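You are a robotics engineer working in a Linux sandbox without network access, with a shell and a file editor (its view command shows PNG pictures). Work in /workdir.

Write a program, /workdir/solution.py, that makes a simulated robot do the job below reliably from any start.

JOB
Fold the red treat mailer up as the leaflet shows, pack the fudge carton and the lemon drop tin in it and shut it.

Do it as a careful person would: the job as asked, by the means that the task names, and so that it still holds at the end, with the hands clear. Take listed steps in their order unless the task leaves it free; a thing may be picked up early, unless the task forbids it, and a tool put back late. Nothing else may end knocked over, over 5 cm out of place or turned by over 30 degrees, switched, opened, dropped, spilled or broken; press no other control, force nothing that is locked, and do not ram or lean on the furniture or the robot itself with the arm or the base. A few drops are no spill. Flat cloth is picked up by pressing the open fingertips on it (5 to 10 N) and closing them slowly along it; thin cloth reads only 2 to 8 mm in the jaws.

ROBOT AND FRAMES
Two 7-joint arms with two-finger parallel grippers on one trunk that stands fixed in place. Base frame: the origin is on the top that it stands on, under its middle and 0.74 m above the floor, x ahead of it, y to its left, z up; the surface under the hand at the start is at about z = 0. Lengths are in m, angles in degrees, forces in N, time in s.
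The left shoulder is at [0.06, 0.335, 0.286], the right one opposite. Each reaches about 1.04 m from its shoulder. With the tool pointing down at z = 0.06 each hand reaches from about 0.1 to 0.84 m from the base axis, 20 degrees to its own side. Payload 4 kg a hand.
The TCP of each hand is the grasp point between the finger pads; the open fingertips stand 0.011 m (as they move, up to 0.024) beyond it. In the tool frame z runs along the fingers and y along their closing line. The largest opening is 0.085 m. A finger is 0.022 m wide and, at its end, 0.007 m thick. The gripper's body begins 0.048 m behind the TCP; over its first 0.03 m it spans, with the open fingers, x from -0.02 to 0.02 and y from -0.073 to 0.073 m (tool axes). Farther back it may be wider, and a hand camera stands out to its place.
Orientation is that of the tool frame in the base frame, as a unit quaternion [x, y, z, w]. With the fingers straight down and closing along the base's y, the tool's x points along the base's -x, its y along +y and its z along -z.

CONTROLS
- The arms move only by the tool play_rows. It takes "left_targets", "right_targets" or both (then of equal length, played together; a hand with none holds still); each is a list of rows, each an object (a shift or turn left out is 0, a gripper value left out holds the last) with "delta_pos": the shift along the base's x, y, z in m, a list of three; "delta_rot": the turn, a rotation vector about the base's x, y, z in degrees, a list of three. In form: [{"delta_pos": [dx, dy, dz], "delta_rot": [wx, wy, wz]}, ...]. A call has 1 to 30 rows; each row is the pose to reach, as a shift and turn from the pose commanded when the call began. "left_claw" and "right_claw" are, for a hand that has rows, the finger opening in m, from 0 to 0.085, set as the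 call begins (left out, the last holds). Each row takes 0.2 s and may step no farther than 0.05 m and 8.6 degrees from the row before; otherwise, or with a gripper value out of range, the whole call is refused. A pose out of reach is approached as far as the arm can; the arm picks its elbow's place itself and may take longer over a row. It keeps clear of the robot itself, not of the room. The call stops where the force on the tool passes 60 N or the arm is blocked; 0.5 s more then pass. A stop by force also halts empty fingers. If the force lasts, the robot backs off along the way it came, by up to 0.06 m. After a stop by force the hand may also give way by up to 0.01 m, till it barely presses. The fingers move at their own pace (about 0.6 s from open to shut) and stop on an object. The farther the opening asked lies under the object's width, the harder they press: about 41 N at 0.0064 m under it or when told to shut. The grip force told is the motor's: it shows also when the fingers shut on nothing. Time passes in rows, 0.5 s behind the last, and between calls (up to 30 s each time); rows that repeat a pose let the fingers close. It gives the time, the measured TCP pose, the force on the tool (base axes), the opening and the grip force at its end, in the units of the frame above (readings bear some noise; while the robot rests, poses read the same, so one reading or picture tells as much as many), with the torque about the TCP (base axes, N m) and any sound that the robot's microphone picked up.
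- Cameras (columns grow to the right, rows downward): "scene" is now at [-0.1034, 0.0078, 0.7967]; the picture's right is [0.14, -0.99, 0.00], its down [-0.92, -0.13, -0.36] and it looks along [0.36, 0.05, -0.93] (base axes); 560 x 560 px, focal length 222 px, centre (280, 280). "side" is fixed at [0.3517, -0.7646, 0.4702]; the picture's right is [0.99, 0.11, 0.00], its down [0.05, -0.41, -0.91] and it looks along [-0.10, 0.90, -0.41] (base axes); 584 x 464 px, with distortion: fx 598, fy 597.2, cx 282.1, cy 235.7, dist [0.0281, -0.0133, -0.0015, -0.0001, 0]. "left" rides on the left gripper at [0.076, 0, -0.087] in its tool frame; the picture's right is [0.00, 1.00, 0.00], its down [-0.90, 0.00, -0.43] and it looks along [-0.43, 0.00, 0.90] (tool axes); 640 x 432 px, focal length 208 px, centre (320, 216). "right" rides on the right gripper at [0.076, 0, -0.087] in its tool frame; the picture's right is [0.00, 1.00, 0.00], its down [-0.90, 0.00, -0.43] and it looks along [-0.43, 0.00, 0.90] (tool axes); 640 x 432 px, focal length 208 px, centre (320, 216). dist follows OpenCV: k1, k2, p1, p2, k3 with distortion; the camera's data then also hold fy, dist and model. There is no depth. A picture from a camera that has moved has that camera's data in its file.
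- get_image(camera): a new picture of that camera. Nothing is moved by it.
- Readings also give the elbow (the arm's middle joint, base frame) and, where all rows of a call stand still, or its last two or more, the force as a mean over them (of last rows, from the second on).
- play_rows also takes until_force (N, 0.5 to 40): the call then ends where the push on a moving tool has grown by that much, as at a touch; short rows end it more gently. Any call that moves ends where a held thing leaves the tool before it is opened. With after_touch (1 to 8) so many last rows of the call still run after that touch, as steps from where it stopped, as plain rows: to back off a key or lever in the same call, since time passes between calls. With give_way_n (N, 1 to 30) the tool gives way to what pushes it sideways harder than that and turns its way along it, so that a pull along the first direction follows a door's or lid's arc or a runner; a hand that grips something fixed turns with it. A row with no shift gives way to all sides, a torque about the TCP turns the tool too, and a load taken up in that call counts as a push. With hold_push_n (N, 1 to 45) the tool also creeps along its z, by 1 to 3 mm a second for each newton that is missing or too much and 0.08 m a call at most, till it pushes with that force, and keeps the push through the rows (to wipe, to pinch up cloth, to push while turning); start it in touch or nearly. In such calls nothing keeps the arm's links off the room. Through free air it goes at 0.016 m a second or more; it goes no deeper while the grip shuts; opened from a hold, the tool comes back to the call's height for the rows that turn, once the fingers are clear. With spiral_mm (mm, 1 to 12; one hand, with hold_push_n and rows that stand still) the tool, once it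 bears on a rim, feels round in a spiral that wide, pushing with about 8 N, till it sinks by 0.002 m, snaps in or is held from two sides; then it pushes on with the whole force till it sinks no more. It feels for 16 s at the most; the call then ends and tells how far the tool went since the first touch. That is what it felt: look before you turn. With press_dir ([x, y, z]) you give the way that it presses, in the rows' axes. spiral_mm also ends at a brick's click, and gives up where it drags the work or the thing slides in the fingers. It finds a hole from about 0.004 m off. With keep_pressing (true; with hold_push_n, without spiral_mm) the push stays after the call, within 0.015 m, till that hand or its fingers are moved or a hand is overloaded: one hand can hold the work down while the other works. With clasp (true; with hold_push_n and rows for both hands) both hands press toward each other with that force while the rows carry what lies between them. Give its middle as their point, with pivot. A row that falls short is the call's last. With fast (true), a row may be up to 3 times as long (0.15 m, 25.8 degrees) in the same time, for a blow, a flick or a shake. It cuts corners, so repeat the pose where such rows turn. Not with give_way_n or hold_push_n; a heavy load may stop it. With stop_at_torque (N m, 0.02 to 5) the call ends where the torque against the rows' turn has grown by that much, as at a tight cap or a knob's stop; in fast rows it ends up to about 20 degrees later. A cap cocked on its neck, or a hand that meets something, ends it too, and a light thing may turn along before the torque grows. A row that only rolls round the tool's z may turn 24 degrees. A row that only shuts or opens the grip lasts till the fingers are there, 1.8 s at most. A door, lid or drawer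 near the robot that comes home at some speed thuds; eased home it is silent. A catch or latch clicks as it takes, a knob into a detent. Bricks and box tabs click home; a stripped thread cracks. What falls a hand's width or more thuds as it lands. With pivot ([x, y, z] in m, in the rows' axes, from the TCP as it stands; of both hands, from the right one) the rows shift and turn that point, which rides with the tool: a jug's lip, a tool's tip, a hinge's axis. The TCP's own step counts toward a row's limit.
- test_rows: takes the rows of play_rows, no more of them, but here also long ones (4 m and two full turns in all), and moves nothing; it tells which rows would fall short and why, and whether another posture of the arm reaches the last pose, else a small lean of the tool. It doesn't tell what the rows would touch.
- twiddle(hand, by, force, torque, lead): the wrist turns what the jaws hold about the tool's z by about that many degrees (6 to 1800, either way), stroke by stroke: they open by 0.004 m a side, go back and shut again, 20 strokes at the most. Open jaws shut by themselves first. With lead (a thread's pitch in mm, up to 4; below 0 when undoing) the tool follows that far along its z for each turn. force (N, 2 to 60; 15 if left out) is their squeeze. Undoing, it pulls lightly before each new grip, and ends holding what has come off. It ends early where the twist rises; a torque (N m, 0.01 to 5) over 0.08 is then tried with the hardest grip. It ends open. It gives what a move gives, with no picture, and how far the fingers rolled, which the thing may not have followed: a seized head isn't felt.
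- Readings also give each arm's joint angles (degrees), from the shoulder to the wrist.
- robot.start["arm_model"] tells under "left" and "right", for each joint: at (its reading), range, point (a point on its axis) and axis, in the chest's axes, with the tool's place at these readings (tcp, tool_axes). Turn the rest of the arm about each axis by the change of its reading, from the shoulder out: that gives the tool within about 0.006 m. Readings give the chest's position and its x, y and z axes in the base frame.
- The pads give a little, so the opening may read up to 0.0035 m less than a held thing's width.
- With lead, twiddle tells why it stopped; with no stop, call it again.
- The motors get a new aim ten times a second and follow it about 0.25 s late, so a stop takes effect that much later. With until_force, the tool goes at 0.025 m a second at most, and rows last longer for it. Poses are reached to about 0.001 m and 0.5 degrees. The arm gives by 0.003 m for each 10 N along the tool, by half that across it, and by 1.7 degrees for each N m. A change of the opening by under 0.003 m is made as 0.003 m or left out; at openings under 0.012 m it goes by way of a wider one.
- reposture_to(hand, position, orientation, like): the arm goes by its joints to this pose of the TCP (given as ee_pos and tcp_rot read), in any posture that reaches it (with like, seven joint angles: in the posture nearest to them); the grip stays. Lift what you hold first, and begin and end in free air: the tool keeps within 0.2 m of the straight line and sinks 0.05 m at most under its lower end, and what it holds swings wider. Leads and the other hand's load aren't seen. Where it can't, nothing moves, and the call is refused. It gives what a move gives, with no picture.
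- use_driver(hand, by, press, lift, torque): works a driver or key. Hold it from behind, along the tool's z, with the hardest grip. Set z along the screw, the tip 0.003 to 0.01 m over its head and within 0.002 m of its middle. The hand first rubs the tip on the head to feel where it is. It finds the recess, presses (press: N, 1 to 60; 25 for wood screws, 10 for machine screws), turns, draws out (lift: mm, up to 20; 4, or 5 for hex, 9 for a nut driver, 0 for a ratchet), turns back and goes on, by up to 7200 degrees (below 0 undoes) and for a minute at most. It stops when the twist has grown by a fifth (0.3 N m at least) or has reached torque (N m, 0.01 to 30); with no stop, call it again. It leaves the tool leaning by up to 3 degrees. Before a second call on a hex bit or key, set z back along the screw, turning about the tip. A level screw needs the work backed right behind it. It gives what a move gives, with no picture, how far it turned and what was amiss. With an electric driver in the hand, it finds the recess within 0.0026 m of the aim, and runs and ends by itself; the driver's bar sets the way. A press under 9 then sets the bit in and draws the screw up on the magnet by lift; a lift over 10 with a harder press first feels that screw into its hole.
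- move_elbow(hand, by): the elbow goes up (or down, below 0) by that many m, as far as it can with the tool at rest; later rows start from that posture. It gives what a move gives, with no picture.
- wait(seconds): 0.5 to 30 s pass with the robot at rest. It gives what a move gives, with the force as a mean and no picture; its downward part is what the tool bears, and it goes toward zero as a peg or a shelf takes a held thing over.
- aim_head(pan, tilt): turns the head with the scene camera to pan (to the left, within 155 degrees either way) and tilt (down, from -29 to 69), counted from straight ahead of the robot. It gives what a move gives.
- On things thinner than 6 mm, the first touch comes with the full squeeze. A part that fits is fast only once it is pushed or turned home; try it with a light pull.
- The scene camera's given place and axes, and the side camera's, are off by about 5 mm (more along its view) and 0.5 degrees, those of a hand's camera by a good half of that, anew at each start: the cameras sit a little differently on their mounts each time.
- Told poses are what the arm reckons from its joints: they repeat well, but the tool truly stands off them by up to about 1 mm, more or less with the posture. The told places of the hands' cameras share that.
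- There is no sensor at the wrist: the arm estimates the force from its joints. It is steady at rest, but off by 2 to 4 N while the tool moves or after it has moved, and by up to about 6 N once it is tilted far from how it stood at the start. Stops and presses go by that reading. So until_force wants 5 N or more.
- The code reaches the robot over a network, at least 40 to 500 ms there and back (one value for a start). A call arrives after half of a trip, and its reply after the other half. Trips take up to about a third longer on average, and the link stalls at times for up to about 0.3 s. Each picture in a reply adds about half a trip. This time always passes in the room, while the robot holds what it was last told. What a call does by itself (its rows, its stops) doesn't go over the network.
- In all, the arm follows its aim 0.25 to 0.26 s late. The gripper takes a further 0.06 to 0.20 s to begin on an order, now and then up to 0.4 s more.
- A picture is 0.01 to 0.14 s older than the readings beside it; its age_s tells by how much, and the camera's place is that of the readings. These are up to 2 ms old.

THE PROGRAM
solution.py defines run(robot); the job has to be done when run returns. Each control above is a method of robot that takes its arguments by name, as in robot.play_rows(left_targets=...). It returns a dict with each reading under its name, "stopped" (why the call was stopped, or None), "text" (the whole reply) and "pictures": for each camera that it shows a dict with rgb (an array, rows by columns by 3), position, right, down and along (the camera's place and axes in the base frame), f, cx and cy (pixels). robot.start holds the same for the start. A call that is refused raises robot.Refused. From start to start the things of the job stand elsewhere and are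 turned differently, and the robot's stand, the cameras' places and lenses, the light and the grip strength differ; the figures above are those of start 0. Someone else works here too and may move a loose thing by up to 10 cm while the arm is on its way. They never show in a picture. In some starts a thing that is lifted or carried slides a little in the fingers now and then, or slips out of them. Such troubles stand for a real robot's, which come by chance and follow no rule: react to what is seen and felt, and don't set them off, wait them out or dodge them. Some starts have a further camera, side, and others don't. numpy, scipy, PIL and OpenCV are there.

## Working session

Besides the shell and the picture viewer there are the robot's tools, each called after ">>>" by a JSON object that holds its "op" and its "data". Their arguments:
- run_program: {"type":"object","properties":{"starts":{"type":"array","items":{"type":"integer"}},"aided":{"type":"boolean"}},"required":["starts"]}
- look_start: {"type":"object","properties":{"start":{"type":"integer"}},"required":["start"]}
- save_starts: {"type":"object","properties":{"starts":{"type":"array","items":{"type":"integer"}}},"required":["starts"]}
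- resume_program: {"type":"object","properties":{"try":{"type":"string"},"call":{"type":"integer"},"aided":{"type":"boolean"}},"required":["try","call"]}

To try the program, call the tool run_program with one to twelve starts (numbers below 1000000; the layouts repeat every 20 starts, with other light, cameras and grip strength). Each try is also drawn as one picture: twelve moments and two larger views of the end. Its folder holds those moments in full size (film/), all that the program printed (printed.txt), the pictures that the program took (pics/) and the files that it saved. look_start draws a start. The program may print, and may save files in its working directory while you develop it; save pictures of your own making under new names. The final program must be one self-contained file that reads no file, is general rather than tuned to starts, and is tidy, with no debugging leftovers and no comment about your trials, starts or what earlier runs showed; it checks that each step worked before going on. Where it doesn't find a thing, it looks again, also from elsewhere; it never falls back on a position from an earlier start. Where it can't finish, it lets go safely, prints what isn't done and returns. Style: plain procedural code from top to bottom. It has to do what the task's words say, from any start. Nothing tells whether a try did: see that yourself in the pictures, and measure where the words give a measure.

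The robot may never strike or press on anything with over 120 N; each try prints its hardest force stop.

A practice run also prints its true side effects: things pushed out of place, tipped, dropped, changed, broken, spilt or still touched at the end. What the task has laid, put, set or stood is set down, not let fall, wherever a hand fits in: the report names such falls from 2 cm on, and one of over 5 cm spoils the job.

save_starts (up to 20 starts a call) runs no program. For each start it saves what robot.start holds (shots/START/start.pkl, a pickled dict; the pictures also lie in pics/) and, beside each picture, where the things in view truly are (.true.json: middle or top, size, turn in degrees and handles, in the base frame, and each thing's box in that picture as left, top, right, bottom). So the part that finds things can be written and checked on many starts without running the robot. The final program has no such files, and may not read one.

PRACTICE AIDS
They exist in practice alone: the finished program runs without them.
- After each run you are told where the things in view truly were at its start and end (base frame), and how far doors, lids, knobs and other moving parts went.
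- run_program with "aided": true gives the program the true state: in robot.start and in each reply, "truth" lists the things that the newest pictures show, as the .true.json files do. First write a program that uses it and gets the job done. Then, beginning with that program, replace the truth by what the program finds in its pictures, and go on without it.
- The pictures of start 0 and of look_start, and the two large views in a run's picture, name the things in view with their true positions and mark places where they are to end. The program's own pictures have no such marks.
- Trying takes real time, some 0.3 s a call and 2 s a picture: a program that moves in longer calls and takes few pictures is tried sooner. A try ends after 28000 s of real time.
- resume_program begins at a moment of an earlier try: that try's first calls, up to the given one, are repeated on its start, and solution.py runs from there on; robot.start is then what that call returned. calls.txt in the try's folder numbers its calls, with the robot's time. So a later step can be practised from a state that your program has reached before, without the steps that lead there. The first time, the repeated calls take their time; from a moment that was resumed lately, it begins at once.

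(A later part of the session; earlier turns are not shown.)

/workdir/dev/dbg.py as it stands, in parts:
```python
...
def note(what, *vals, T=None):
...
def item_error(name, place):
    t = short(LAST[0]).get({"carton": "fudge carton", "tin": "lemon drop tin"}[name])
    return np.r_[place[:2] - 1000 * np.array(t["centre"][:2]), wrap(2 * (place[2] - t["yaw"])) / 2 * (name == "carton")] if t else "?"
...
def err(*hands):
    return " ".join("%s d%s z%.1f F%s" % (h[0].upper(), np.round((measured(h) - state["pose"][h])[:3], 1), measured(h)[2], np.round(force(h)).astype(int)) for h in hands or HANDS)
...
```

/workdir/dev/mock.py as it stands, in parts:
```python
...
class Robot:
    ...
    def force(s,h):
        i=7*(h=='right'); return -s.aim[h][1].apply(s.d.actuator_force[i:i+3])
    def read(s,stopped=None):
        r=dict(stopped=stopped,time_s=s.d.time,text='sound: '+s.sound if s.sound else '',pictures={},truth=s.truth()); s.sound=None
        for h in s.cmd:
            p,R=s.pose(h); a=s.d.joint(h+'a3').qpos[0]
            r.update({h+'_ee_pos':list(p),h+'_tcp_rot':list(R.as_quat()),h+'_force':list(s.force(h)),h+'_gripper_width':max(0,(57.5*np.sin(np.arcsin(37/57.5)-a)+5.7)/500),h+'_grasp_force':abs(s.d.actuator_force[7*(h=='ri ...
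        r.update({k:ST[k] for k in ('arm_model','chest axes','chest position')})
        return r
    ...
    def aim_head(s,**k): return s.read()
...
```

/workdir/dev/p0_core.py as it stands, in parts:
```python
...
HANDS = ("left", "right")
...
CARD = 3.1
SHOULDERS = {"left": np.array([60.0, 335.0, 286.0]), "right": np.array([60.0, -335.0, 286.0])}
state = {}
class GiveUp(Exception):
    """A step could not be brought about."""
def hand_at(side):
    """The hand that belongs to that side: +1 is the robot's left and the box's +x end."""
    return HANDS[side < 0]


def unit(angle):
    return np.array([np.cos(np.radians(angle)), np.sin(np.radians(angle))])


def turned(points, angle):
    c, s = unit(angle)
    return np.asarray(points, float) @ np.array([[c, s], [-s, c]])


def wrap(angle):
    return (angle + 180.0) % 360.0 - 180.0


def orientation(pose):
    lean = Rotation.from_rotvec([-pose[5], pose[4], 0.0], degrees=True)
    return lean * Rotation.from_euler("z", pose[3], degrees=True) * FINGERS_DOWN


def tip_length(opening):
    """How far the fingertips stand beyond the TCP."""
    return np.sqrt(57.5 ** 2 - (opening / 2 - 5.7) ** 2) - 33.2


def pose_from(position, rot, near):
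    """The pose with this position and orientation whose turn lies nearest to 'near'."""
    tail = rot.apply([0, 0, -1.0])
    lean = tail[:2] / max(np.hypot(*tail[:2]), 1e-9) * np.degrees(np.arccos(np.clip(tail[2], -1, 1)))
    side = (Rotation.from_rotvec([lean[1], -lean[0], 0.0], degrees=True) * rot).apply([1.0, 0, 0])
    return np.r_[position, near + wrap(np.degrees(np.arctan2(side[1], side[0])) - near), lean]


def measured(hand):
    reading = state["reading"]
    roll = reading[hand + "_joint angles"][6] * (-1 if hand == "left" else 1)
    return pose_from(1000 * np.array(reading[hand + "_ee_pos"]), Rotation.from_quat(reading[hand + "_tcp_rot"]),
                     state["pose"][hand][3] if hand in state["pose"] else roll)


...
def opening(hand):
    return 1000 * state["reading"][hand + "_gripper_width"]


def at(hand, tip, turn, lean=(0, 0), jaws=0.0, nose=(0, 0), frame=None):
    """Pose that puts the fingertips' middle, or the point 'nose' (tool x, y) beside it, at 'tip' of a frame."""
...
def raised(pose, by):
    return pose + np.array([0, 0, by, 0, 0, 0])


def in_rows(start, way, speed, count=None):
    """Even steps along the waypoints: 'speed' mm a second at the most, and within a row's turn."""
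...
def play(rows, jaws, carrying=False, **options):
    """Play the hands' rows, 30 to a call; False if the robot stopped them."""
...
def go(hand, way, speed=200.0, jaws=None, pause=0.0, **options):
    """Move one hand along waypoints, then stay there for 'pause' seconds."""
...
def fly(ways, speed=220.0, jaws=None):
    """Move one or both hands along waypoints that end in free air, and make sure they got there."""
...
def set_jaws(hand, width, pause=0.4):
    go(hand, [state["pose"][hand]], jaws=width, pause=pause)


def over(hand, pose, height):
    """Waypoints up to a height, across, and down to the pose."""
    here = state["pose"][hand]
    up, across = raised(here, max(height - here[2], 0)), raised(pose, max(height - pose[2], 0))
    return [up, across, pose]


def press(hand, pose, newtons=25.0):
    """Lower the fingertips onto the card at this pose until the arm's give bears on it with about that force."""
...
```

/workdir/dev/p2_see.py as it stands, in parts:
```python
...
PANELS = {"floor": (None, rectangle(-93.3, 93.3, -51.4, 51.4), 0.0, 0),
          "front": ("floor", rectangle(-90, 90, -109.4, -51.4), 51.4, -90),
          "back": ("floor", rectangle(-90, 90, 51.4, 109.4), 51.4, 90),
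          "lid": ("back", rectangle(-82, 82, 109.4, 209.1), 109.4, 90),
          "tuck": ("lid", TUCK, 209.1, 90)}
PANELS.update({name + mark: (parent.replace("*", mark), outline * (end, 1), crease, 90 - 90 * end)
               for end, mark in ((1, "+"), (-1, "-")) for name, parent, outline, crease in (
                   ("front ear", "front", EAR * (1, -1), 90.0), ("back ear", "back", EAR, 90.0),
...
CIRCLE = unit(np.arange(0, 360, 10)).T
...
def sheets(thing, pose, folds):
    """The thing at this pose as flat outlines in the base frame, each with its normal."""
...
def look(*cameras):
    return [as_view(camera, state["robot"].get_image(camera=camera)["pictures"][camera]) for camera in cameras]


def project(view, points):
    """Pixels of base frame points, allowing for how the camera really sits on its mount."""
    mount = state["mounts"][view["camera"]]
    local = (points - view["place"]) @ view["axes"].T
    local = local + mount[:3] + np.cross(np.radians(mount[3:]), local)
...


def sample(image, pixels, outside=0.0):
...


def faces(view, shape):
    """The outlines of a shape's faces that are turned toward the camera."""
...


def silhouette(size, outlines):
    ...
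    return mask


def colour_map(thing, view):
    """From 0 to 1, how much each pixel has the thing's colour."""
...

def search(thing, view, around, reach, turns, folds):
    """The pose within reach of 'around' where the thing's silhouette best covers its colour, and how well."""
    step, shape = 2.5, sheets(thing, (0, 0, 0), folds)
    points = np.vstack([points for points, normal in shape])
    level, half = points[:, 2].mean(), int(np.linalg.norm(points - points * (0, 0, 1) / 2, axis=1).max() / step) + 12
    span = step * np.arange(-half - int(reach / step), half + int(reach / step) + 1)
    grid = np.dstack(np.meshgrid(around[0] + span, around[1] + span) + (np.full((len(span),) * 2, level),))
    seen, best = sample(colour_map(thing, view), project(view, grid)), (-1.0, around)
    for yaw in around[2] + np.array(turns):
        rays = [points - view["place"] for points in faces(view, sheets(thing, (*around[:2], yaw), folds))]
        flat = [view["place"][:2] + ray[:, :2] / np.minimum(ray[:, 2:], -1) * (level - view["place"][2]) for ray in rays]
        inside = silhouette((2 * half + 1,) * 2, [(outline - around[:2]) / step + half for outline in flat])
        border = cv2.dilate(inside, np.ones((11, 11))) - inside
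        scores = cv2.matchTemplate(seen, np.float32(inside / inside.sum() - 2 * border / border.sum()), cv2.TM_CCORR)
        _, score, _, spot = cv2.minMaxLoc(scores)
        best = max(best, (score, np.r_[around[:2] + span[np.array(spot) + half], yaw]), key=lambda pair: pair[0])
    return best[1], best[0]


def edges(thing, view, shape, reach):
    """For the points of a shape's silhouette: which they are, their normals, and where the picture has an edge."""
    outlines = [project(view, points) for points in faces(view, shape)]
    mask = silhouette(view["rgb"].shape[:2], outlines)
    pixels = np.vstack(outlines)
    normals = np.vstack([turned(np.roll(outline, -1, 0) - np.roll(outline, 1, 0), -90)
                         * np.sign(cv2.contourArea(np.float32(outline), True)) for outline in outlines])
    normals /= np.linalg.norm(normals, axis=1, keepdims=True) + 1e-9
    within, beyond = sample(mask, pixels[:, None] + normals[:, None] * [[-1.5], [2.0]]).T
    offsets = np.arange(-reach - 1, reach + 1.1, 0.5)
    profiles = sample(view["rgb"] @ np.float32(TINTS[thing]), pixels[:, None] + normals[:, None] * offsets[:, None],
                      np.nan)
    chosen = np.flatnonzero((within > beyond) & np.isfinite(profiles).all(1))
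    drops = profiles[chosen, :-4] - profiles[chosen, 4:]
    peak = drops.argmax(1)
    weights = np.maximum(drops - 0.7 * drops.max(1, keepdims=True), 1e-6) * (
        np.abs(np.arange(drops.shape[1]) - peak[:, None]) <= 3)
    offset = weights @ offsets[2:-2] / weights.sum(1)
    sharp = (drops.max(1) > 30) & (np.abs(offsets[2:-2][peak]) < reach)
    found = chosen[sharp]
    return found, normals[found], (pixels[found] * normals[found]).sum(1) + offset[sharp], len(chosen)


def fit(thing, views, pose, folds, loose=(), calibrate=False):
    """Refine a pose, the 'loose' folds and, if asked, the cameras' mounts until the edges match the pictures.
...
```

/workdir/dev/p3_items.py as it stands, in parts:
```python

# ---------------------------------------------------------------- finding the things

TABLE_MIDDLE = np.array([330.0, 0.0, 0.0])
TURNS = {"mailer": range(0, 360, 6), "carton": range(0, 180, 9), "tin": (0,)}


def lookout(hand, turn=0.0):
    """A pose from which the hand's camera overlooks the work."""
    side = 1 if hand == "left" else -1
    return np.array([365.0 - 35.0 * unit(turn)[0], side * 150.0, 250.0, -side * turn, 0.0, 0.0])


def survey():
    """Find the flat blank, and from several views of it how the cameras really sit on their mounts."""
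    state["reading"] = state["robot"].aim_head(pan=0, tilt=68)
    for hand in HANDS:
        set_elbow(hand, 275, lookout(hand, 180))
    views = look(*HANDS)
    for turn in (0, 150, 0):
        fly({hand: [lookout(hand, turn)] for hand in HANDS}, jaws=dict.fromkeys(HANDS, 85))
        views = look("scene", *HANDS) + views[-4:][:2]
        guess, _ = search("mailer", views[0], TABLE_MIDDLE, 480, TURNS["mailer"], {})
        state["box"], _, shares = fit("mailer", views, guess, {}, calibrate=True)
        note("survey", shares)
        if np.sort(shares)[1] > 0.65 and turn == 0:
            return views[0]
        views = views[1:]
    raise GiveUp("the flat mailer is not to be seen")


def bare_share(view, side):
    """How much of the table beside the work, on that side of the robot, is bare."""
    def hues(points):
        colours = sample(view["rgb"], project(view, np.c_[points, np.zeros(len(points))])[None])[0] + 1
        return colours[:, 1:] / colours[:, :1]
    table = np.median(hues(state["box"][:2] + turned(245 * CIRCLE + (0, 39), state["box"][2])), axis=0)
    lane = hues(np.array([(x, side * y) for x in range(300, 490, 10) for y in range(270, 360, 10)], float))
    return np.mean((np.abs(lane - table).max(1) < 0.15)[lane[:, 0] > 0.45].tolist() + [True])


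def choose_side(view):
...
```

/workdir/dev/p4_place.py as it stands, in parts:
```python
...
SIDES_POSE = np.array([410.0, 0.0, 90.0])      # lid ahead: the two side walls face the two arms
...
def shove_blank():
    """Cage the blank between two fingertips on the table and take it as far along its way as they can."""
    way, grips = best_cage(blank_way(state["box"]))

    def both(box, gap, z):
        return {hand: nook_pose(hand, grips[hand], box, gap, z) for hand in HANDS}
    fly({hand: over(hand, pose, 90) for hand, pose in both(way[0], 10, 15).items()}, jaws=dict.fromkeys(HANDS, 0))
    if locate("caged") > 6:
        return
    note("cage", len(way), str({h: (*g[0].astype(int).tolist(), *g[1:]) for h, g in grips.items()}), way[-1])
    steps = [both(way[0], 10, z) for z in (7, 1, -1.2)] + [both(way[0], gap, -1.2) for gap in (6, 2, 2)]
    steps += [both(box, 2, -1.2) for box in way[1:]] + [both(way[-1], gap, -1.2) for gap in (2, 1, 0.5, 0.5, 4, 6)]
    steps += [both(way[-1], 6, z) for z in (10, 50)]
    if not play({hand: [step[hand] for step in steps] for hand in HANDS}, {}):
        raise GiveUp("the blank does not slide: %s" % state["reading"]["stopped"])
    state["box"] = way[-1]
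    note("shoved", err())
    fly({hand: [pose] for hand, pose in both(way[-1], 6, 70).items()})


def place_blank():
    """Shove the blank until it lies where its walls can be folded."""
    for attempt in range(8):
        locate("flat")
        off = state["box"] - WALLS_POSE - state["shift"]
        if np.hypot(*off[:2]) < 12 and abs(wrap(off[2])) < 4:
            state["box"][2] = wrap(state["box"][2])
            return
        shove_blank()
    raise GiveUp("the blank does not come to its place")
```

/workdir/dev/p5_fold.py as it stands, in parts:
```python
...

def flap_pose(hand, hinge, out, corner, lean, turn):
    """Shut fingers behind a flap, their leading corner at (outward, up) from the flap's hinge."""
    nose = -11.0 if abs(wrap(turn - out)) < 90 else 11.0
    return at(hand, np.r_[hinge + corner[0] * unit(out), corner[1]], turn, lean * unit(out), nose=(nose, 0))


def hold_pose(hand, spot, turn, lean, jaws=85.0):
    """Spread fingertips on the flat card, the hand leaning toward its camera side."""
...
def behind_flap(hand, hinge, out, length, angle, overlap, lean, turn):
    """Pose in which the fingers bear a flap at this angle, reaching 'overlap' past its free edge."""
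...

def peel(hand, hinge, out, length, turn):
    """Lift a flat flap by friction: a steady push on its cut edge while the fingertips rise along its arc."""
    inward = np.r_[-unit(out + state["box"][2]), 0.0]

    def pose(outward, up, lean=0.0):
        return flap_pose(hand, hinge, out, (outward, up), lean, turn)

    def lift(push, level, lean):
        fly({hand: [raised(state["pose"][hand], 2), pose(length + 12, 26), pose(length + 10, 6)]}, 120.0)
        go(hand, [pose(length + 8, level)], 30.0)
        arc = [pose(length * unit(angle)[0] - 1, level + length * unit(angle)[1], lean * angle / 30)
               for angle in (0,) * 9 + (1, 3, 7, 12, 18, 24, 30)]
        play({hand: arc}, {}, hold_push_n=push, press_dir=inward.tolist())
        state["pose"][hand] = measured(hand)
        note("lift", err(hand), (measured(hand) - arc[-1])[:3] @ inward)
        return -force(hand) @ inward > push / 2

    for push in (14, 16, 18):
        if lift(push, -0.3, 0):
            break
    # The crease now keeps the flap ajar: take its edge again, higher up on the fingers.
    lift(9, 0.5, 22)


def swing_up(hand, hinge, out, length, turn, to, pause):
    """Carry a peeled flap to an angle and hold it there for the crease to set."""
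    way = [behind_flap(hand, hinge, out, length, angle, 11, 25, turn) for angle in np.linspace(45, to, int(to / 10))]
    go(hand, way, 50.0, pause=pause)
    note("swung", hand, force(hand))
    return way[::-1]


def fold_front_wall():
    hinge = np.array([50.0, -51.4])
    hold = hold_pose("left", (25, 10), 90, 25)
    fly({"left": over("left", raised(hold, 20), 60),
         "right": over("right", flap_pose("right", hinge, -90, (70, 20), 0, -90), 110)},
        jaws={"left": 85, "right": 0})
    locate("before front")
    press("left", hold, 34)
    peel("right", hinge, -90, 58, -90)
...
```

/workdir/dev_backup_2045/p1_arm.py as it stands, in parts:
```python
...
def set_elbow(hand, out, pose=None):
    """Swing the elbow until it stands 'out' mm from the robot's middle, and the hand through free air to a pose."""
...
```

```bash
cd /workdir && cp -r dev dev_backup_2150 && python3 - <<'E'
import re
s=open('dev/p2_see.py').read()
a=s.index('def search(');b=s.index('def edges(')
s=s[:a]+'''def search(thing, views, around, reach, turns, folds):
    """The pose within reach (x, y) of 'around' where the thing's silhouette best covers its colour, and how well."""
    step, points = 2.5, np.vstack([points for points, normal in sheets(thing, (0, 0, 0), folds)])
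    level, half = points[:, 2].mean(), int(np.linalg.norm(points * (1, 1, 0.5), axis=1).max() / step) + 12
    xs, ys = (middle + step * np.arange(-half - int(far / step), half + int(far / step) + 1)
              for middle, far in zip(around, reach))
    grid = np.dstack([*np.meshgrid(xs, ys), np.full((len(ys), len(xs)), level)])
    seen, best = [sample(colour_map(thing, view), project(view, grid)) for view in views], (around, -1.0)
    for yaw in around[2] + np.array(turns):
        shape, scores = sheets(thing, (*around[:2], yaw), folds), 0.0
        for view, image in zip(views, seen):
            eye = view["place"]
            flat = [eye[:2] + (face - eye)[:, :2] * (level - eye[2]) / np.minimum(face[:, 2:] - eye[2], -1)
                    for face in faces(view, shape)]
            inside = silhouette((2 * half + 1,) * 2, [(outline - around[:2]) / step + half for outline in flat])
            border = cv2.dilate(inside, np.ones((11, 11))) - inside
            pattern = np.float32(inside / max(inside.sum(), 1) - 2 * border / max(border.sum(), 1))
            scores = scores + np.maximum(cv2.matchTemplate(image, pattern, cv2.TM_CCORR), 0)
        _, score, _, (column, row) = cv2.minMaxLoc(scores)
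        if score > best[1]:
            best = np.array([xs[column + half], ys[row + half], yaw]), score
    return best


'''+s[b:]
open('dev/p2_see.py','w').write(s)

open('dev/p3_items.py','w').write('''

# ---------------------------------------------------------------- finding the things

TABLE_MIDDLE, TABLE_REACH = np.array([340.0, 0.0, 0.0]), (310, 500)
TURNS = {"mailer": range(0, 360, 6), "carton": range(0, 180, 9), "tin": (0,)}
WIDTHS = {"carton": 42.0, "tin": 51.0}


def lookout(hand, turn=0.0):
    """A pose from which the hand's camera overlooks the work."""
    side = 1 if hand == "left" else -1
    return np.array([365.0 - 35.0 * unit(turn)[0], side * 150.0, 250.0, -side * turn, 0.0, 0.0])


def holds_card(hand):
    return 1 < opening(hand) < 12 and state["reading"][hand + "_grasp_force"] > 5


def survey():
    """Find the flat blank, and from several views of it how the cameras really sit on their mounts."""
    state["reading"] = state["robot"].aim_head(pan=0, tilt=68)
    for hand in HANDS:
        set_elbow(hand, 275, lookout(hand, 180))
    views = look(*HANDS)
    for turn in (0, 150, 0):
        fly({hand: [lookout(hand, turn)] for hand in HANDS}, jaws=dict.fromkeys(HANDS, 85))
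        views = look("scene", *HANDS) + views[:2]
        guess, _ = search("mailer", views[:3], TABLE_MIDDLE, TABLE_REACH, TURNS["mailer"], {})
        state["box"], _, shares = fit("mailer", views, guess, {}, calibrate=True)
        note("survey", 100 * shares)
        if np.sort(shares)[1] > 0.65 and turn == 0:
            return views[0]
        views = views[1:]
    raise GiveUp("the flat mailer is not to be seen")


def locate(*loose):
    """Measure the mailer's pose and the folds named; gives how far it lies from where it was thought to be."""
    expected, folds = state["box"], state["folds"]
    for attempt in range(3):
        views = look("scene", *HANDS)
        turns = TURNS["mailer"] if attempt else range(-36, 37, 6)
        found, _ = search("mailer", views[:1], expected, (130, 130), turns, folds)
        pose, bent, shares = max((fit("mailer", views, start, folds, loose) for start in (expected, found)),
                                 key=lambda result: result[2].sum() + result[2][0])
        note_located(pose, bent, loose, shares)
        if shares.max() > 0.5 or shares.sum() > 0.9:
            pose[2] = expected[2] + wrap(pose[2] - expected[2])
            state.update(box=pose, folds=bent)
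            return np.hypot(*(pose - expected)[:2]) + 2 * abs(pose[2] - expected[2])
        fly({hand: [raised(state["pose"][hand], 0 if holds_card(hand) else 70)] for hand in HANDS})
    raise GiveUp("the mailer is not to be seen")


def measure_fold(name, views=None, angles=range(0, 100, 5)):
    """Note and give the angle of a fold at which the mailer's silhouette takes in the most red and the least else."""
    shapes = [sheets("mailer", state["box"], {**state["folds"], name: angle}) for angle in angles]
    scores = np.zeros(len(shapes))
    for view in views or look("scene", *HANDS):
        size = np.linalg.norm(view["place"] - np.r_[state["box"][:2], 0]) / view["f"]
        red = (colour_map("mailer", view) - 0.4) * size ** 2
        scores += [np.sum(red * silhouette(red.shape, [project(view, face) for face in faces(view, shape)]))
                   for shape in shapes]
    state["folds"][name] = angles[scores.argmax()]
    note_fold(name, scores)
    return state["folds"][name]


def find_items(names, hands=HANDS):
    """From above, note where the items lie; the hands look from elsewhere if one of them is not to be seen."""
    for turn, out in ((0, 1.0), (-70, 1.6), (80, 0.8)):
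        fly({hand: over(hand, lookout(hand, turn) * (1, out, 1, 1, 1, 1), 250) for hand in hands})
        views = look("scene", *HANDS)
        found = {name: search(name, views, TABLE_MIDDLE, TABLE_REACH, TURNS[name], {}) for name in names}
        state["items"].update({name: place for name, (place, score) in found.items() if score > 0.45})
        note("items", *(x for n, (p, s) in found.items() for x in (n, 100 * s, item_error(n, p))))
        names = [name for name, (place, score) in found.items() if score <= 0.45]
        if not names:
            return
    raise GiveUp("the %s is not to be seen" % names[0])


def item_near(view, name, around):
    """An item's exact place in a hand's view, or None if it is not there."""
    place, score = search(name, [view], around, (115, 115), TURNS[name], {})
    exact, _, shares = fit("ring" if name == "tin" else name, [view], place, {})
    note("near", name, 100 * score, 100 * shares, item_error(name, place), item_error(name, exact))
    return None if score < 0.3 else exact if shares[0] > 0.35 else place


def bare_share(view, side):
    """How much of the table beside the work, on that side of the robot, is bare."""
    def hues(points):
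        colours = sample(view["rgb"], project(view, np.c_[points, np.zeros(len(points))])[None])[0] + 1
        return colours[:, 1:] / colours[:, :1]
    table = np.median(hues(state["box"][:2] + turned(245 * CIRCLE + (0, 39), state["box"][2])), axis=0)
    lane = hues(np.array([(x, side * y) for x in range(300, 490, 10) for y in range(270, 360, 10)], float))
    return np.mean((np.abs(lane - table).max(1) < 0.15)[lane[:, 0] > 0.45].tolist() + [True])


def choose_side(view):
    """The side of the robot where the items will wait, and how far to shift the work away from anything near."""
    if bare_share(view, -1) < 0.4:
        return 1, np.array([30.0, 60.0, 0.0])
    left = sum(place[1] for place in state["items"].values()) > 100 and bare_share(view, 1) > 0.4
    return 1 if left else -1, np.zeros(3)


# ---------------------------------------------------------------- picking up the items

def item_pose(hand, name, place, turn, pitch, roll=0.0):
    """Jaws astride an item on the table, the hand leaning toward its camera side and across that."""
    level = 3 + 11 * unit(pitch)[1] + 28 * abs(unit(roll)[1])
    return at(hand, (0, 0, level), turn, turned((pitch, roll), turn), WIDTHS[name], frame=(*place[:2], 0))


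def reach_for(hand, name, place):
    """The hand's turn, pitch and roll at an item: it leans away from its shoulder as far as the arm needs."""
    bearing = np.degrees(np.arctan2(*(place[:2] - SHOULDERS[hand][:2])[::-1]))
    turn = bearing + wrap(2 * (place[2] - bearing)) / 2 * (name == "carton")
    for pitch in range(0, 43, 3):
        roll = 0.8 * max(pitch - 30, 0) * unit(bearing - turn)[1]
        pose = item_pose(hand, name, place, turn, pitch, roll)
        if np.linalg.norm(pose[:3] + orientation(pose).apply([0, 0, -310]) - SHOULDERS[hand]) > 272:
            break
    return turn, pitch, roll


def pick(hand, name):
    """Grip an item where the hand's own camera sees it; gives the hand's pitch."""
    for attempt in range(6):
        place = state["items"][name]
        turn, pitch, roll = reach_for(hand, name, place)
        hover = raised(item_pose(hand, name, place, turn, pitch, roll), 50)
        fly({hand: over(hand, hover, 120)}, jaws={hand: 80})
        seen = item_near(*look(hand), name, place)
        if seen is None:
            find_items([name], [hand])
            continue
        state["items"][name], spin = seen, wrap(2 * (seen[2] - turn)) / 2 * (name == "carton")
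        if np.linalg.norm(seen[:2] - place[:2]) > 20 or abs(spin) > 20:
            continue
        pose = item_pose(hand, name, seen, turn + spin, pitch, roll)
        pose[3] = hover[3] + spin
        fly({hand: [raised(pose, 20)]}, 100.0)
        if go(hand, [pose], 25.0, until_force=15):
            set_jaws(hand, 0, 0.6)
            note("picked", opening(hand), pitch, roll, err(hand))
            if 12 < opening(hand) < WIDTHS[name] + 5:
                return pitch
            set_jaws(hand, 80)
    raise GiveUp("the %s does not come into the fingers" % name)


def carry(hand, way, speed=200.0, **options):
    """Take what the hand holds along waypoints; False if it has slipped out."""
    done = play({hand: in_rows(state["pose"][hand], way, speed)}, {}, carrying=True, **options)
    held = "left the tool" not in (state["reading"]["stopped"] or "") and opening(hand) > 12
    if held and not done and not options:
        raise GiveUp("the %s hand was stopped: %s" % (hand, state["reading"]["stopped"]))
    return held


def set_down(hand, name, way, pose):
    """Carry the held item along a way, lower it to a pose until it touches, and let go; False if it slipped out."""
    held = carry(hand, way + [raised(pose, 12)]) and carry(hand, [raised(pose, -4)], 20.0, until_force=7)
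    here = state["pose"][hand]
    state["items"][name] = (here[:3] + orientation(here).apply([0, 0, 14])) * (1, 1, 0) + (0, 0, here[3])
    note("lowered" if held else "SLIPPED", err(hand))
    go(hand, [raised(here, 2)], 20.0, jaws=WIDTHS[name] + 7, pause=0.4)
    return held


def parking_spot(name, lane):
    """A spot in the lane that is clear of the other item and of the blank."""
    other = state["items"]["tin" if name == "carton" else "carton"][:2]
    blank = np.vstack([points[:, :2] for points, normal in sheets("mailer", state["box"], {})])
    places = (440, 465, 335, 310) if name == "carton" else (335, 310, 440, 465, 280, 490)
    spots = [np.array([x, lane + np.sign(lane) * out, 0]) for out in (0, 40) for x in places]
    return max(spots, key=lambda spot: min(np.linalg.norm(spot[:2] - other) - 92,
                                           np.linalg.norm(spot[:2] - blank, axis=1).min() - 55, 0))


def park_items(side):
    """Set the items aside, out of the way of the folding and near the hand that will pack them."""
    hand, lane = hand_at(side), side * 320.0 + 0.7 * state["shift"][1]
    for attempt in range(10):
        astray = [name for name, (x, y, _) in state["items"].items() if side * (y - lane) < -20 or not 265 < x < 505]
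        if not astray:
            return
        name = astray[0]
        if side * state["items"][name][1] < 50:
            fly({hand_at(-side): [np.array([370.0, state["items"][name][1] - 210 * side, 330.0, 0.0, 0.0, 0.0])]})
        pitch, spot = pick(hand, name), parking_spot(name, lane)
        pose = item_pose(hand, name, spot, reach_for(hand, name, spot)[0], pitch)
        set_down(hand, name, over(hand, pose, pose[2] + 28)[:2], pose)
        fly({hand: over(hand, lookout(hand), 140)[::2]})
        find_items(WIDTHS)
    raise GiveUp("the items cannot be set aside")
''')

s=open('dev/p4_place.py').read()
s=s.replace('if locate("caged") > 6:','if locate() > 7:').replace('locate("flat")','locate()')
s=s.replace('''            state["box"][2] = wrap(state["box"][2])
            return''','''            state["box"][2] = wrap(state["box"][2])
            for hand in HANDS:
                set_elbow(hand, 275, lookout(hand))
            return''')
open('dev/p4_place.py','w').write(s)
E
```

```text
(no output)
```

```bash
cd /workdir && python3 - <<'E'
s=open('dev/p3_items.py').read()
s=s.replace("        fly({hand: over(hand, lookout(hand), 140)[::2]})\n","").replace("(80, 0.8)","(80, 1.2)")
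open('dev/p3_items.py','w').write(s)
s=open('dev/p5_fold.py').read()
head=s[s.index('def flap_pose'):s.index('def peel(')]
open('dev/p5_fold.py','w').write('''

# ---------------------------------------------------------------- the front and back wall

'''+head+'''def peel(hand, hinge, out, length, turn):
    """Lift a flat flap by friction: a steady push on its cut edge while the fingertips rise along its arc."""
    inward = np.r_[-unit(out + state["box"][2]), 0.0]

    def pose(outward, up, lean=0.0):
        return flap_pose(hand, hinge, out, (outward, up), lean, turn)

    def lift(push, level, lean):
        fly({hand: [raised(state["pose"][hand], 2), pose(length + 12, 26), pose(length + 10, 6)]}, 120.0)
        go(hand, [pose(length + 8, level)], 30.0)
        arc = [pose(length * unit(angle)[0] - 1, level + length * unit(angle)[1], lean * angle / 30)
               for angle in (0,) * 9 + (1, 3, 7, 12, 18, 24, 30)]
        play({hand: arc}, {}, hold_push_n=push, press_dir=inward.tolist())
        state["pose"][hand] = measured(hand)
        note("lift", err(hand), (measured(hand) - arc[-1])[:3] @ inward)
        return -force(hand) @ inward > push / 2

    for push in (14, 16, 18):
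        if lift(push, -0.3, 0):
            break
    # The crease now keeps the flap ajar: take its edge again, higher up on the fingers.
    lift(9, 0.5, 22)


def raise_flap(name, hand, hinge, out, length, to, pause):
    """Bend a flap up to an angle and hold it there for the crease to set; gives the angle at which it then stays."""
    if state["folds"].get(name, 0) < 20:
        peel(hand, hinge, out, length, out)
    else:
        fly({hand: [flap_pose(hand, hinge, out, (length + 12, 8), 20, out)]}, 120.0)
    way = [behind_flap(hand, hinge, out, length, angle, 11, 25, out) for angle in np.linspace(45, to, int(to / 10))]
    go(hand, way, 50.0, pause=pause)
    fly({hand: way[-2:3:-2] + [flap_pose(hand, hinge, out, (48, 66), 15, out)]}, 120.0)
    return measure_fold(name)


def fold_front_wall():
    hinge = np.array([50.0, -51.4])
    for attempt in range(4):
        fly({"left": over("left", raised(hold_pose("left", (25, 10), 90, 25), 20), 60),
             "right": over("right", flap_pose("right", hinge, -90, (70, 20), 0, -90), 110)},
            jaws={"left": 85, "right": 0})
        moved = locate()
        if moved > 40:
            place_blank()
        elif moved < 8:
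            press("left", hold_pose("left", (25, 10), 90, 25), 34)
            if raise_flap("front", "right", hinge, -90, 58, 151, 12.0) >= 75:
                state["folds"].update({"front": 87, "front ear+": -13, "front ear-": -13})
                return
    raise GiveUp("the front wall does not stay up")


def raise_tuck():
    """Bend the tuck flap up, so that it can serve as a handle."""
    hinge = np.array([45.0, 209.1])
    for attempt in range(3):
        fly({"left": [raised(state["pose"]["left"], 60), flap_pose("left", hinge, 90, (64, 70), 0, 90),
                      flap_pose("left", hinge, 90, (64, 20), 0, 90)]}, jaws={"left": 0})
        fly({"right": over("right", raised(hold_pose("right", (20, 165), -90, 30), 20), 110)}, jaws={"right": 85})
        locate()
        press("right", hold_pose("right", (20, 165), -90, 30), 34)
        if raise_flap("tuck", "left", hinge, 90, 52, 105, 0.4) >= 40:
            return
    raise GiveUp("the tuck flap does not come up")


def drawing_pose(angle):
    """The left hand on the tuck flap, with back wall and lid in line at this angle to the table."""
    crease = np.array([51.4, CARD / 2]) + np.interp(angle, [0, 30], [157.7, 157.0]) * unit(angle)
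    tilt = np.interp(angle, [0, 45, 96], [90, 94, 103])
    y, z = crease + 18.5 * unit(tilt)
    return at("left", (-30, y, z), 0, (0, 90 - tilt))


def draw_back_wall():
    """By the tuck flap, draw lid and back wall upright and let them back: the crease then keeps them ajar."""
    hold = hold_pose("right", (36, 5), -90, 30)
    fly({"right": over("right", raised(hold, 20), 65)})
    press("right", hold, 30)
    fly({"left": [at("left", (-30, 222, 66), 0, jaws=0), at("left", (-30, 222, 20), 0)]}, jaws={"left": 85})
    go("left", [at("left", (-30, 209.1, 20), 0)], 40.0, jaws=0, pause=0.8)
    note("gripped", opening("left"))
    if not holds_card("left"):
        raise GiveUp("the tuck flap is not in the fingers")
    go("left", [drawing_pose(angle) for angle in np.linspace(0, 96, 15)], 110.0, pause=2.0)
    go("left", [drawing_pose(angle) for angle in np.linspace(90, 46, 7)], 120.0)

    # Left to itself the blank would now tip over, so the right hand takes up its next hold first.
    hold = hold_pose("right", (192, 0), 0, 0, jaws=70)
    fly({"right": over("right", raised(hold, 12), 110)}, jaws={"right": 70})
    press("right", hold, 36)
    go("left", [drawing_pose(36)], 80.0)
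    set_jaws("left", 85)
    fly({"left": [raised(state["pose"]["left"], 60), at("left", (65, 250, 200), 90, (0, 20))]})
    state["folds"].update(back=30, tuck=44)
    locate("back", "lid")


def fold_back_wall():
    """Push the wall on from behind, far past upright, so that it springs back to nearly upright."""
    raise_tuck()
    draw_back_wall()
    hinge = np.array([76.0, 51.4])
    for attempt in range(3):
        fly({"left": [flap_pose("left", hinge, 90, (190, 90), 40, 90), flap_pose("left", hinge, 90, (125, 30), 54, 90)]},
            jaws={"left": 0})
        way = [behind_flap("left", hinge, 90, 58, angle, 11, np.interp(angle, [80, 137], [54, 35]), 90)
               for angle in np.linspace(45, 144, 12)]
        go("left", way, 70.0, pause=10.0)
        note("swung", err())
        fly({"left": way[-3:3:-2] + [flap_pose("left", hinge, 90, (95, 70), 45, 90)]}, 120.0)
        state["folds"].update(back=80, tuck=50)
        if measure_fold("back") >= 70:
            return
        locate("back", "lid")
    raise GiveUp("the back wall does not stay up")


# ---------------------------------------------------------------- holding and sliding the box

# Grips on the lid: the fingertips' way out from its middle and up from its crease, the hand's outward lean,
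# and how far the jaws open.
CORNER = (72.0, 68.0, 36.0, 70.0)
TOP = (55.0, 80.0, 25.0, 85.0)


def outside(side, y, z, lean, x=175.0):
    """That end's hand beside its end of the box."""
    return at(hand_at(side), (x * side, y, z), 90 - 90 * side, (lean * side, 0))


def wall_grip(side, y=-51.4, z=30.0):
    return outside(side, y, z, 15, 55.0)


def hold_front_wall(side):
    hand = hand_at(side)
    for attempt in range(3):
        fly({hand: over(hand, wall_grip(side, -57, 70), 125)}, jaws={hand: 45})
        go(hand, [wall_grip(side, -54)], 100.0)
        go(hand, [wall_grip(side)], 30.0, jaws=0, pause=0.6)
        note("wall gripped", opening(hand))
        if holds_card(hand):
            return
        let_front_wall_go(side)
        locate()
    raise GiveUp("the front wall does not come into the fingers")


def let_front_wall_go(side):
    set_jaws(hand_at(side), 30)
    fly({hand_at(side): [wall_grip(side, z=85), wall_grip(side, -60, 125)]})


def lid_grip(side, grip, wall, lid, back=0.0, down=0.0):
    """That end's hand on the lid, with back wall and lid standing at these angles to the table."""
    hand, (x, y, yaw), (out, up, lean, _) = hand_at(side), state["box"], grip
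    tip = np.r_[side * (out + back * unit(lean)[1]),
                (51.4, CARD / 2 - down) + 58 * unit(wall) + (up + back * unit(lean)[0]) * unit(lid)]
    upright = at(hand, tip, 90 - 90 * side, (lean * side, 0))
    rot = Rotation.from_rotvec(np.r_[unit(yaw), 0.0] * (lid - 90), degrees=True) * orientation(upright)
    tip = np.r_[turned(tip[:2] + (0, max(wall - lid, 0) / 12), yaw) + (x, y), tip[2]]
    return pose_from(tip - rot.apply([0, 0, tip_length(CARD)]), rot, upright[3])


def hold_lid(side, grip=CORNER):
    hand = hand_at(side)
    for attempt in range(3):
        wall = state["folds"]["back"]
        lid = wall + state["folds"].get("lid", 0)
        fly({hand: [outside(side, 10, 180, 30, 165), lid_grip(side, grip, wall, lid, 75)]}, jaws={hand: grip[3]})
        go(hand, [lid_grip(side, grip, wall, lid)], 100.0)
        set_jaws(hand, 0, 0.6)
        state["lid grip"][side] = grip, wall, lid, 0.0, 0.0
        note("lid gripped", opening(hand), err(hand))
        if holds_card(hand) and opening(hand) < 5:
            return
        let_lid_go(side)
        locate("back", "lid")
    raise GiveUp("the lid does not come into the fingers")


def move_lid(side, wall, lid, down=0.0):
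    """Bring back wall and held lid to these angles; going down with them presses the box onto the table."""
    hand, before = hand_at(side), state["lid grip"][side]
    state["lid grip"][side] = after = before[0], wall, lid, 0.0, down
    go(hand, [state["pose"][hand] + lid_grip(side, *after) - lid_grip(side, *before)], 45.0)
    state["folds"].update(back=wall, lid=lid - wall)
    note("lid moved", err(hand))


def let_lid_go(side):
    hand, (grip, wall, lid, _, down) = hand_at(side), state["lid grip"][side]
    set_jaws(hand, 40 if grip == CORNER else 85)
    away = [outside(side, 10, 180, 25, 180)] if grip == CORNER else []
    fly({hand: [lid_grip(side, grip, wall, lid, 75)] + away})


def slide_box(side, *goals):
    """That end's hand slides the box along to another pose by what it holds of it."""
    hand, way = hand_at(side), []
    grip, knots = state["pose"][hand], [state["box"], *(goal + state["shift"] for goal in goals)]
    for start, goal in zip(knots, knots[1:]):
        for box in np.linspace(start, goal, int(abs(goal[2] - start[2]) / 8) + 2)[1:]:
            spin = box[2] - knots[0][2]
            way.append(np.r_[box[:2] + turned(grip[:2] - knots[0][:2], spin), grip[2], grip[3] + spin,
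                             turned(grip[4:], spin)])
    go(hand, way, 120.0)
    state["box"] = knots[-1]
    locate()


def turn_box():
    """Bring the box round, its lid toward the robot, so that each arm faces one end of it."""
    fly({"right": [raised(state["pose"]["right"], 200)], "left": [raised(state["pose"]["left"], 90)]})
    set_elbow("right", 250, np.array([300.0, -300.0 + state["shift"][1], 260.0, -45.0, 0.0, 0.0]))
    fly({"left": over("left", wall_grip(1, -60, 250), 265)})
    set_elbow("left", 130)
    locate("back", "lid")
    hold_front_wall(1)
    slide_box(1, np.array([310.0, -20.0, 70.0]), SIDES_POSE + (0, 30, 0))
    set_elbow("right", 190)


# ---------------------------------------------------------------- the ears

def ear_pose(side, name, angle, clear=0.0):
    """Shut fingers on the outer face of an ear that is folded by this angle."""
    if name == "front":
        end, hinge, reach, z, lean = -1, 51.4, 36.0, 29.0, (14, 3)
    else:
        # Low down and far out at first, or the unheld back wall would give way instead of its ear.
        end, hinge, reach = 1, 55.0, np.interp(angle, [20, 100, 150], [44, 32, 30])
        z, lean = np.interp(angle, [20, 70], [14, 19]), (46, np.interp(angle, [30, 90], [0, -15]))
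    normal = unit(angle - 90)
    x, y = (90.0, -hinge) + reach * unit(angle) + (np.abs(normal) @ (11, 7) + CARD / 2 + clear) * normal
    return at(hand_at(side), (x * side, -y * end, z), 90 - 90 * side, (lean[0] * side, lean[1]))


def fold_ears(side):
    """Sweep each ear at that end round, well past square, so that it springs back to about square."""
    hand, mark, todo = hand_at(side), MARKS[side], ["back", "front"]
    approaches = {"back": (outside(side, 82, 29, 38), ear_pose(side, "back", 0, 18)),
                  "front": (outside(side, -86, 25, 14), ear_pose(side, "front", 0, 26))}
    fly({hand: over(hand, outside(side, -20, 70, 25), 110)}, jaws={hand: 0})
    for attempt in range(3):
        for name in todo:
            fly({hand: approaches[name]})
            go(hand, [ear_pose(side, name, angle) for angle in np.linspace(0, 160, 14)], 70.0, pause=3.0)
            note("ear", err(hand))
            fly({hand: [ear_pose(side, name, 130), ear_pose(side, name, 105), ear_pose(side, name, 80, 8),
                        outside(side, 0, 25, 20)]}, 150.0)
            state["folds"][name + " ear" + mark] = 85
        fly({hand: [outside(side, -10, 110, 15)]})
        views = look("scene", *HANDS)
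        todo = [name for name in todo if measure_fold(name + " ear" + mark, views, (-10, 5, 85)) < 85]
        if not todo:
            return
        locate()
    raise GiveUp("an ear does not stay folded in")


def fold_all_ears():
    fold_ears(-1)
    hold_front_wall(-1)
    let_front_wall_go(1)
    set_elbow("left", 140, outside(1, -60, 170, 15, 170))
    slide_box(-1, SIDES_POSE + (0, -30, 0))
    fold_ears(1)


# ---------------------------------------------------------------- the side walls

def side_pose(side, x, z, lean, aside, jaws=0.0, y=-4.0):
    """Fingers astride a side wall, the gripping face of the outer fingertip at x, z; 'aside' clears the lid."""
    return at(hand_at(side), (x * side, y, z), -90, (lean * side, -aside), jaws=jaws, nose=(0, -side * jaws / 2))


def tilted(pose, side, angle):
    """A holding pose after the box has been tipped up about the bottom edge of that end."""
    yaw = state["box"][2]
    edge = np.r_[state["box"][:2] + 94.0 * side * unit(yaw), 0.0]
    swing = Rotation.from_rotvec(np.r_[unit(yaw + 90), 0.0] * angle * side, degrees=True)
    return pose_from(edge + swing.apply(pose[:3] - edge), swing * orientation(pose), pose[3])


def curl_side(side):
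    """Tip the box to get the fingers under that side's flap, carry the flap up and bend it in over the ears."""
    hand, holder, mark = hand_at(side), hand_at(-side), MARKS[side]

    def way(*knots):
        return [side_pose(side, *knot) for knot in knots]
    for attempt in range(3):
        move_lid(-side, 77, 84, 3)
        grip = state["pose"][holder]
        fly({hand: over(hand, side_pose(side, 236, 13, 27, 0), 50)}, jaws={hand: 0})
        go(holder, [tilted(grip, -side, angle) for angle in (3, 6, 9)], 40.0)
        go(hand, way((208, 12, 33, 0)), 60.0)
        go(holder, [tilted(grip, -side, angle) for angle in (6, 3, 1.5, 0.5, 0)], 40.0)
        go(hand, way((197, 37, 33, 0), (184, 57, 32, 0), (160, 80, 32, 3), (125, 94, 32, 10), (90, 96, 28, 16),
                     (62, 89, 20, 20)), 80.0)
        move_lid(-side, 87, 92, 3)
        go(hand, way((48, 72, 8, 22), (45, 54, 0, 22), (48, 42, 0, 22), (54, 31, 0, 22), (60, 26, 0, 22)), 80.0, pause=4.0)
        note("curled", err(hand))
        fly({hand: way((47, 45, 0, 22), (50, 75, 8, 22), (75, 100, 18, 18), (130, 118, 18, 10))}, 110.0)
        state["folds"].update({"top" + mark: 56, "inner" + mark: 30})
        if measure_fold("outer" + mark) >= 35:
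            return
        state["folds"].update({"top" + mark: 0, "inner" + mark: 0})
        fly({hand: way((236, 110, 27, 0))})
        locate()
    raise GiveUp("a side flap does not come up")


def roll_side(side):
    """Roll the inner wall over the ears and pinch it to the outer wall; gives how thick the whole wall then is."""
    hand = hand_at(side)
    fly({hand: [side_pose(side, 165, 80, 42, 4, 85), side_pose(side, 155, 32, 48, 4, 85)]}, jaws={hand: 85})
    go(hand, [side_pose(side, x, z, 48, 4, 85) for x, z in ((124, 21), (114, 28), (105, 32), (95, 34))], 70.0)
    for jaws in (77, 69, 61, 54, 48, 42, 36, 30):
        lean, aside = np.interp(jaws, [12, 42, 50], [0, 38, 48]), np.interp(jaws, [12, 50], [22, 4])
        go(hand, [side_pose(side, 95.5, 34, lean, aside, jaws)], 60.0, jaws=jaws)
    note("half", opening(hand), err(hand))

    # The tab has to ride over the floor, which takes a pinch low down.
    go(hand, [side_pose(side, 95.5, 28, 9, 20, 30), side_pose(side, 95.5, 20, 0, 22, 30)], 40.0)
    for jaws in (24, 18, 12):
        go(hand, [side_pose(side, 95.5, 20, 0, 22, jaws)], 60.0, jaws=jaws)
    for attempt in range(4):
        set_jaws(hand, 0)
        if opening(hand) < 10.5:
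            break
        set_jaws(hand, opening(hand) + 5)
    go(hand, [side_pose(side, 94, 12, 0, 22, 9)], 20.0)
    thickness = opening(hand)
    note("down", thickness, err(hand), state["clicks"])
    go(hand, [side_pose(side, 94.5, 17, 0, 22, 9)], 30.0, jaws=20)
    fly({hand: [side_pose(side, 90, 76, 0, 22)]}, 100.0)
    return thickness


def close_side(side):
    """Roll that side's wall and press it home from above, until its tab clicks into the floor."""
    hand, mark, clicks = hand_at(side), MARKS[side], state["clicks"]
    for attempt in range(3):
        if 8 < roll_side(side) < 10.5:
            set_jaws(hand, 0, 0.2)
            press(hand, side_pose(side, 89, 66, 0, 22), 28)
            note("pressed", err(hand), state["clicks"])
        fly({hand: [side_pose(side, 89, 80, 0, 22)]})
        state["folds"].update({"outer" + mark: 90, "top" + mark: 94, "inner" + mark: 86})
        if state["clicks"] > clicks:
            return
        fly({hand: [side_pose(side, 150, 118, 18, 10)]})
        locate()
    raise GiveUp("the tab of a side wall does not click home")


def hold_side(side):
    """Pinch a finished side wall."""
    hand = hand_at(side)
    fly({hand: [side_pose(side, 90, 80, 0, 22, y=-14), side_pose(side, 90, 30, 0, 22)]}, 120.0, jaws={hand: 28})
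    set_jaws(hand, 0)
    if not holds_card(hand):
        raise GiveUp("the side wall does not come into the fingers")


def fold_sides():
    """The hands take turns: one holds the box while the other works on its own end."""
    locate("back", "lid")
    hold_lid(1)
    move_lid(1, 77, 82)
    let_front_wall_go(-1)
    slide_box(1, SIDES_POSE + (0, 30, 0))
    curl_side(-1)
    hold_lid(-1)
    move_lid(1, 87, 92)
    let_lid_go(1)
    slide_box(-1, SIDES_POSE + (0, -30, 0))
    curl_side(1)
    close_side(1)
    hold_side(1)
    move_lid(-1, 89, 90)
    let_lid_go(-1)
    slide_box(1, SIDES_POSE + (0, 30, 0))
    close_side(-1)
    set_jaws("left", 26, 0.2)
    fly({hand_at(end): [raised(state["pose"][hand_at(end)], 55), side_pose(end, 150, 130, 15, 15)] for end in (1, -1)})
    state["folds"].update(back=89.5, lid=0)
    locate("lid")
''')
s=open('dev/p2_see.py').read()
s=s.replace('''PANELS.update({name + mark''','''MARKS = {1: "+", -1: "-"}
PANELS.update({name + mark''').replace('for end, mark in ((1, "+"), (-1, "-")) for','for end, mark in MARKS.items() for')
open('dev/p2_see.py','w').write(s)
E
```

```text
(no output)
```

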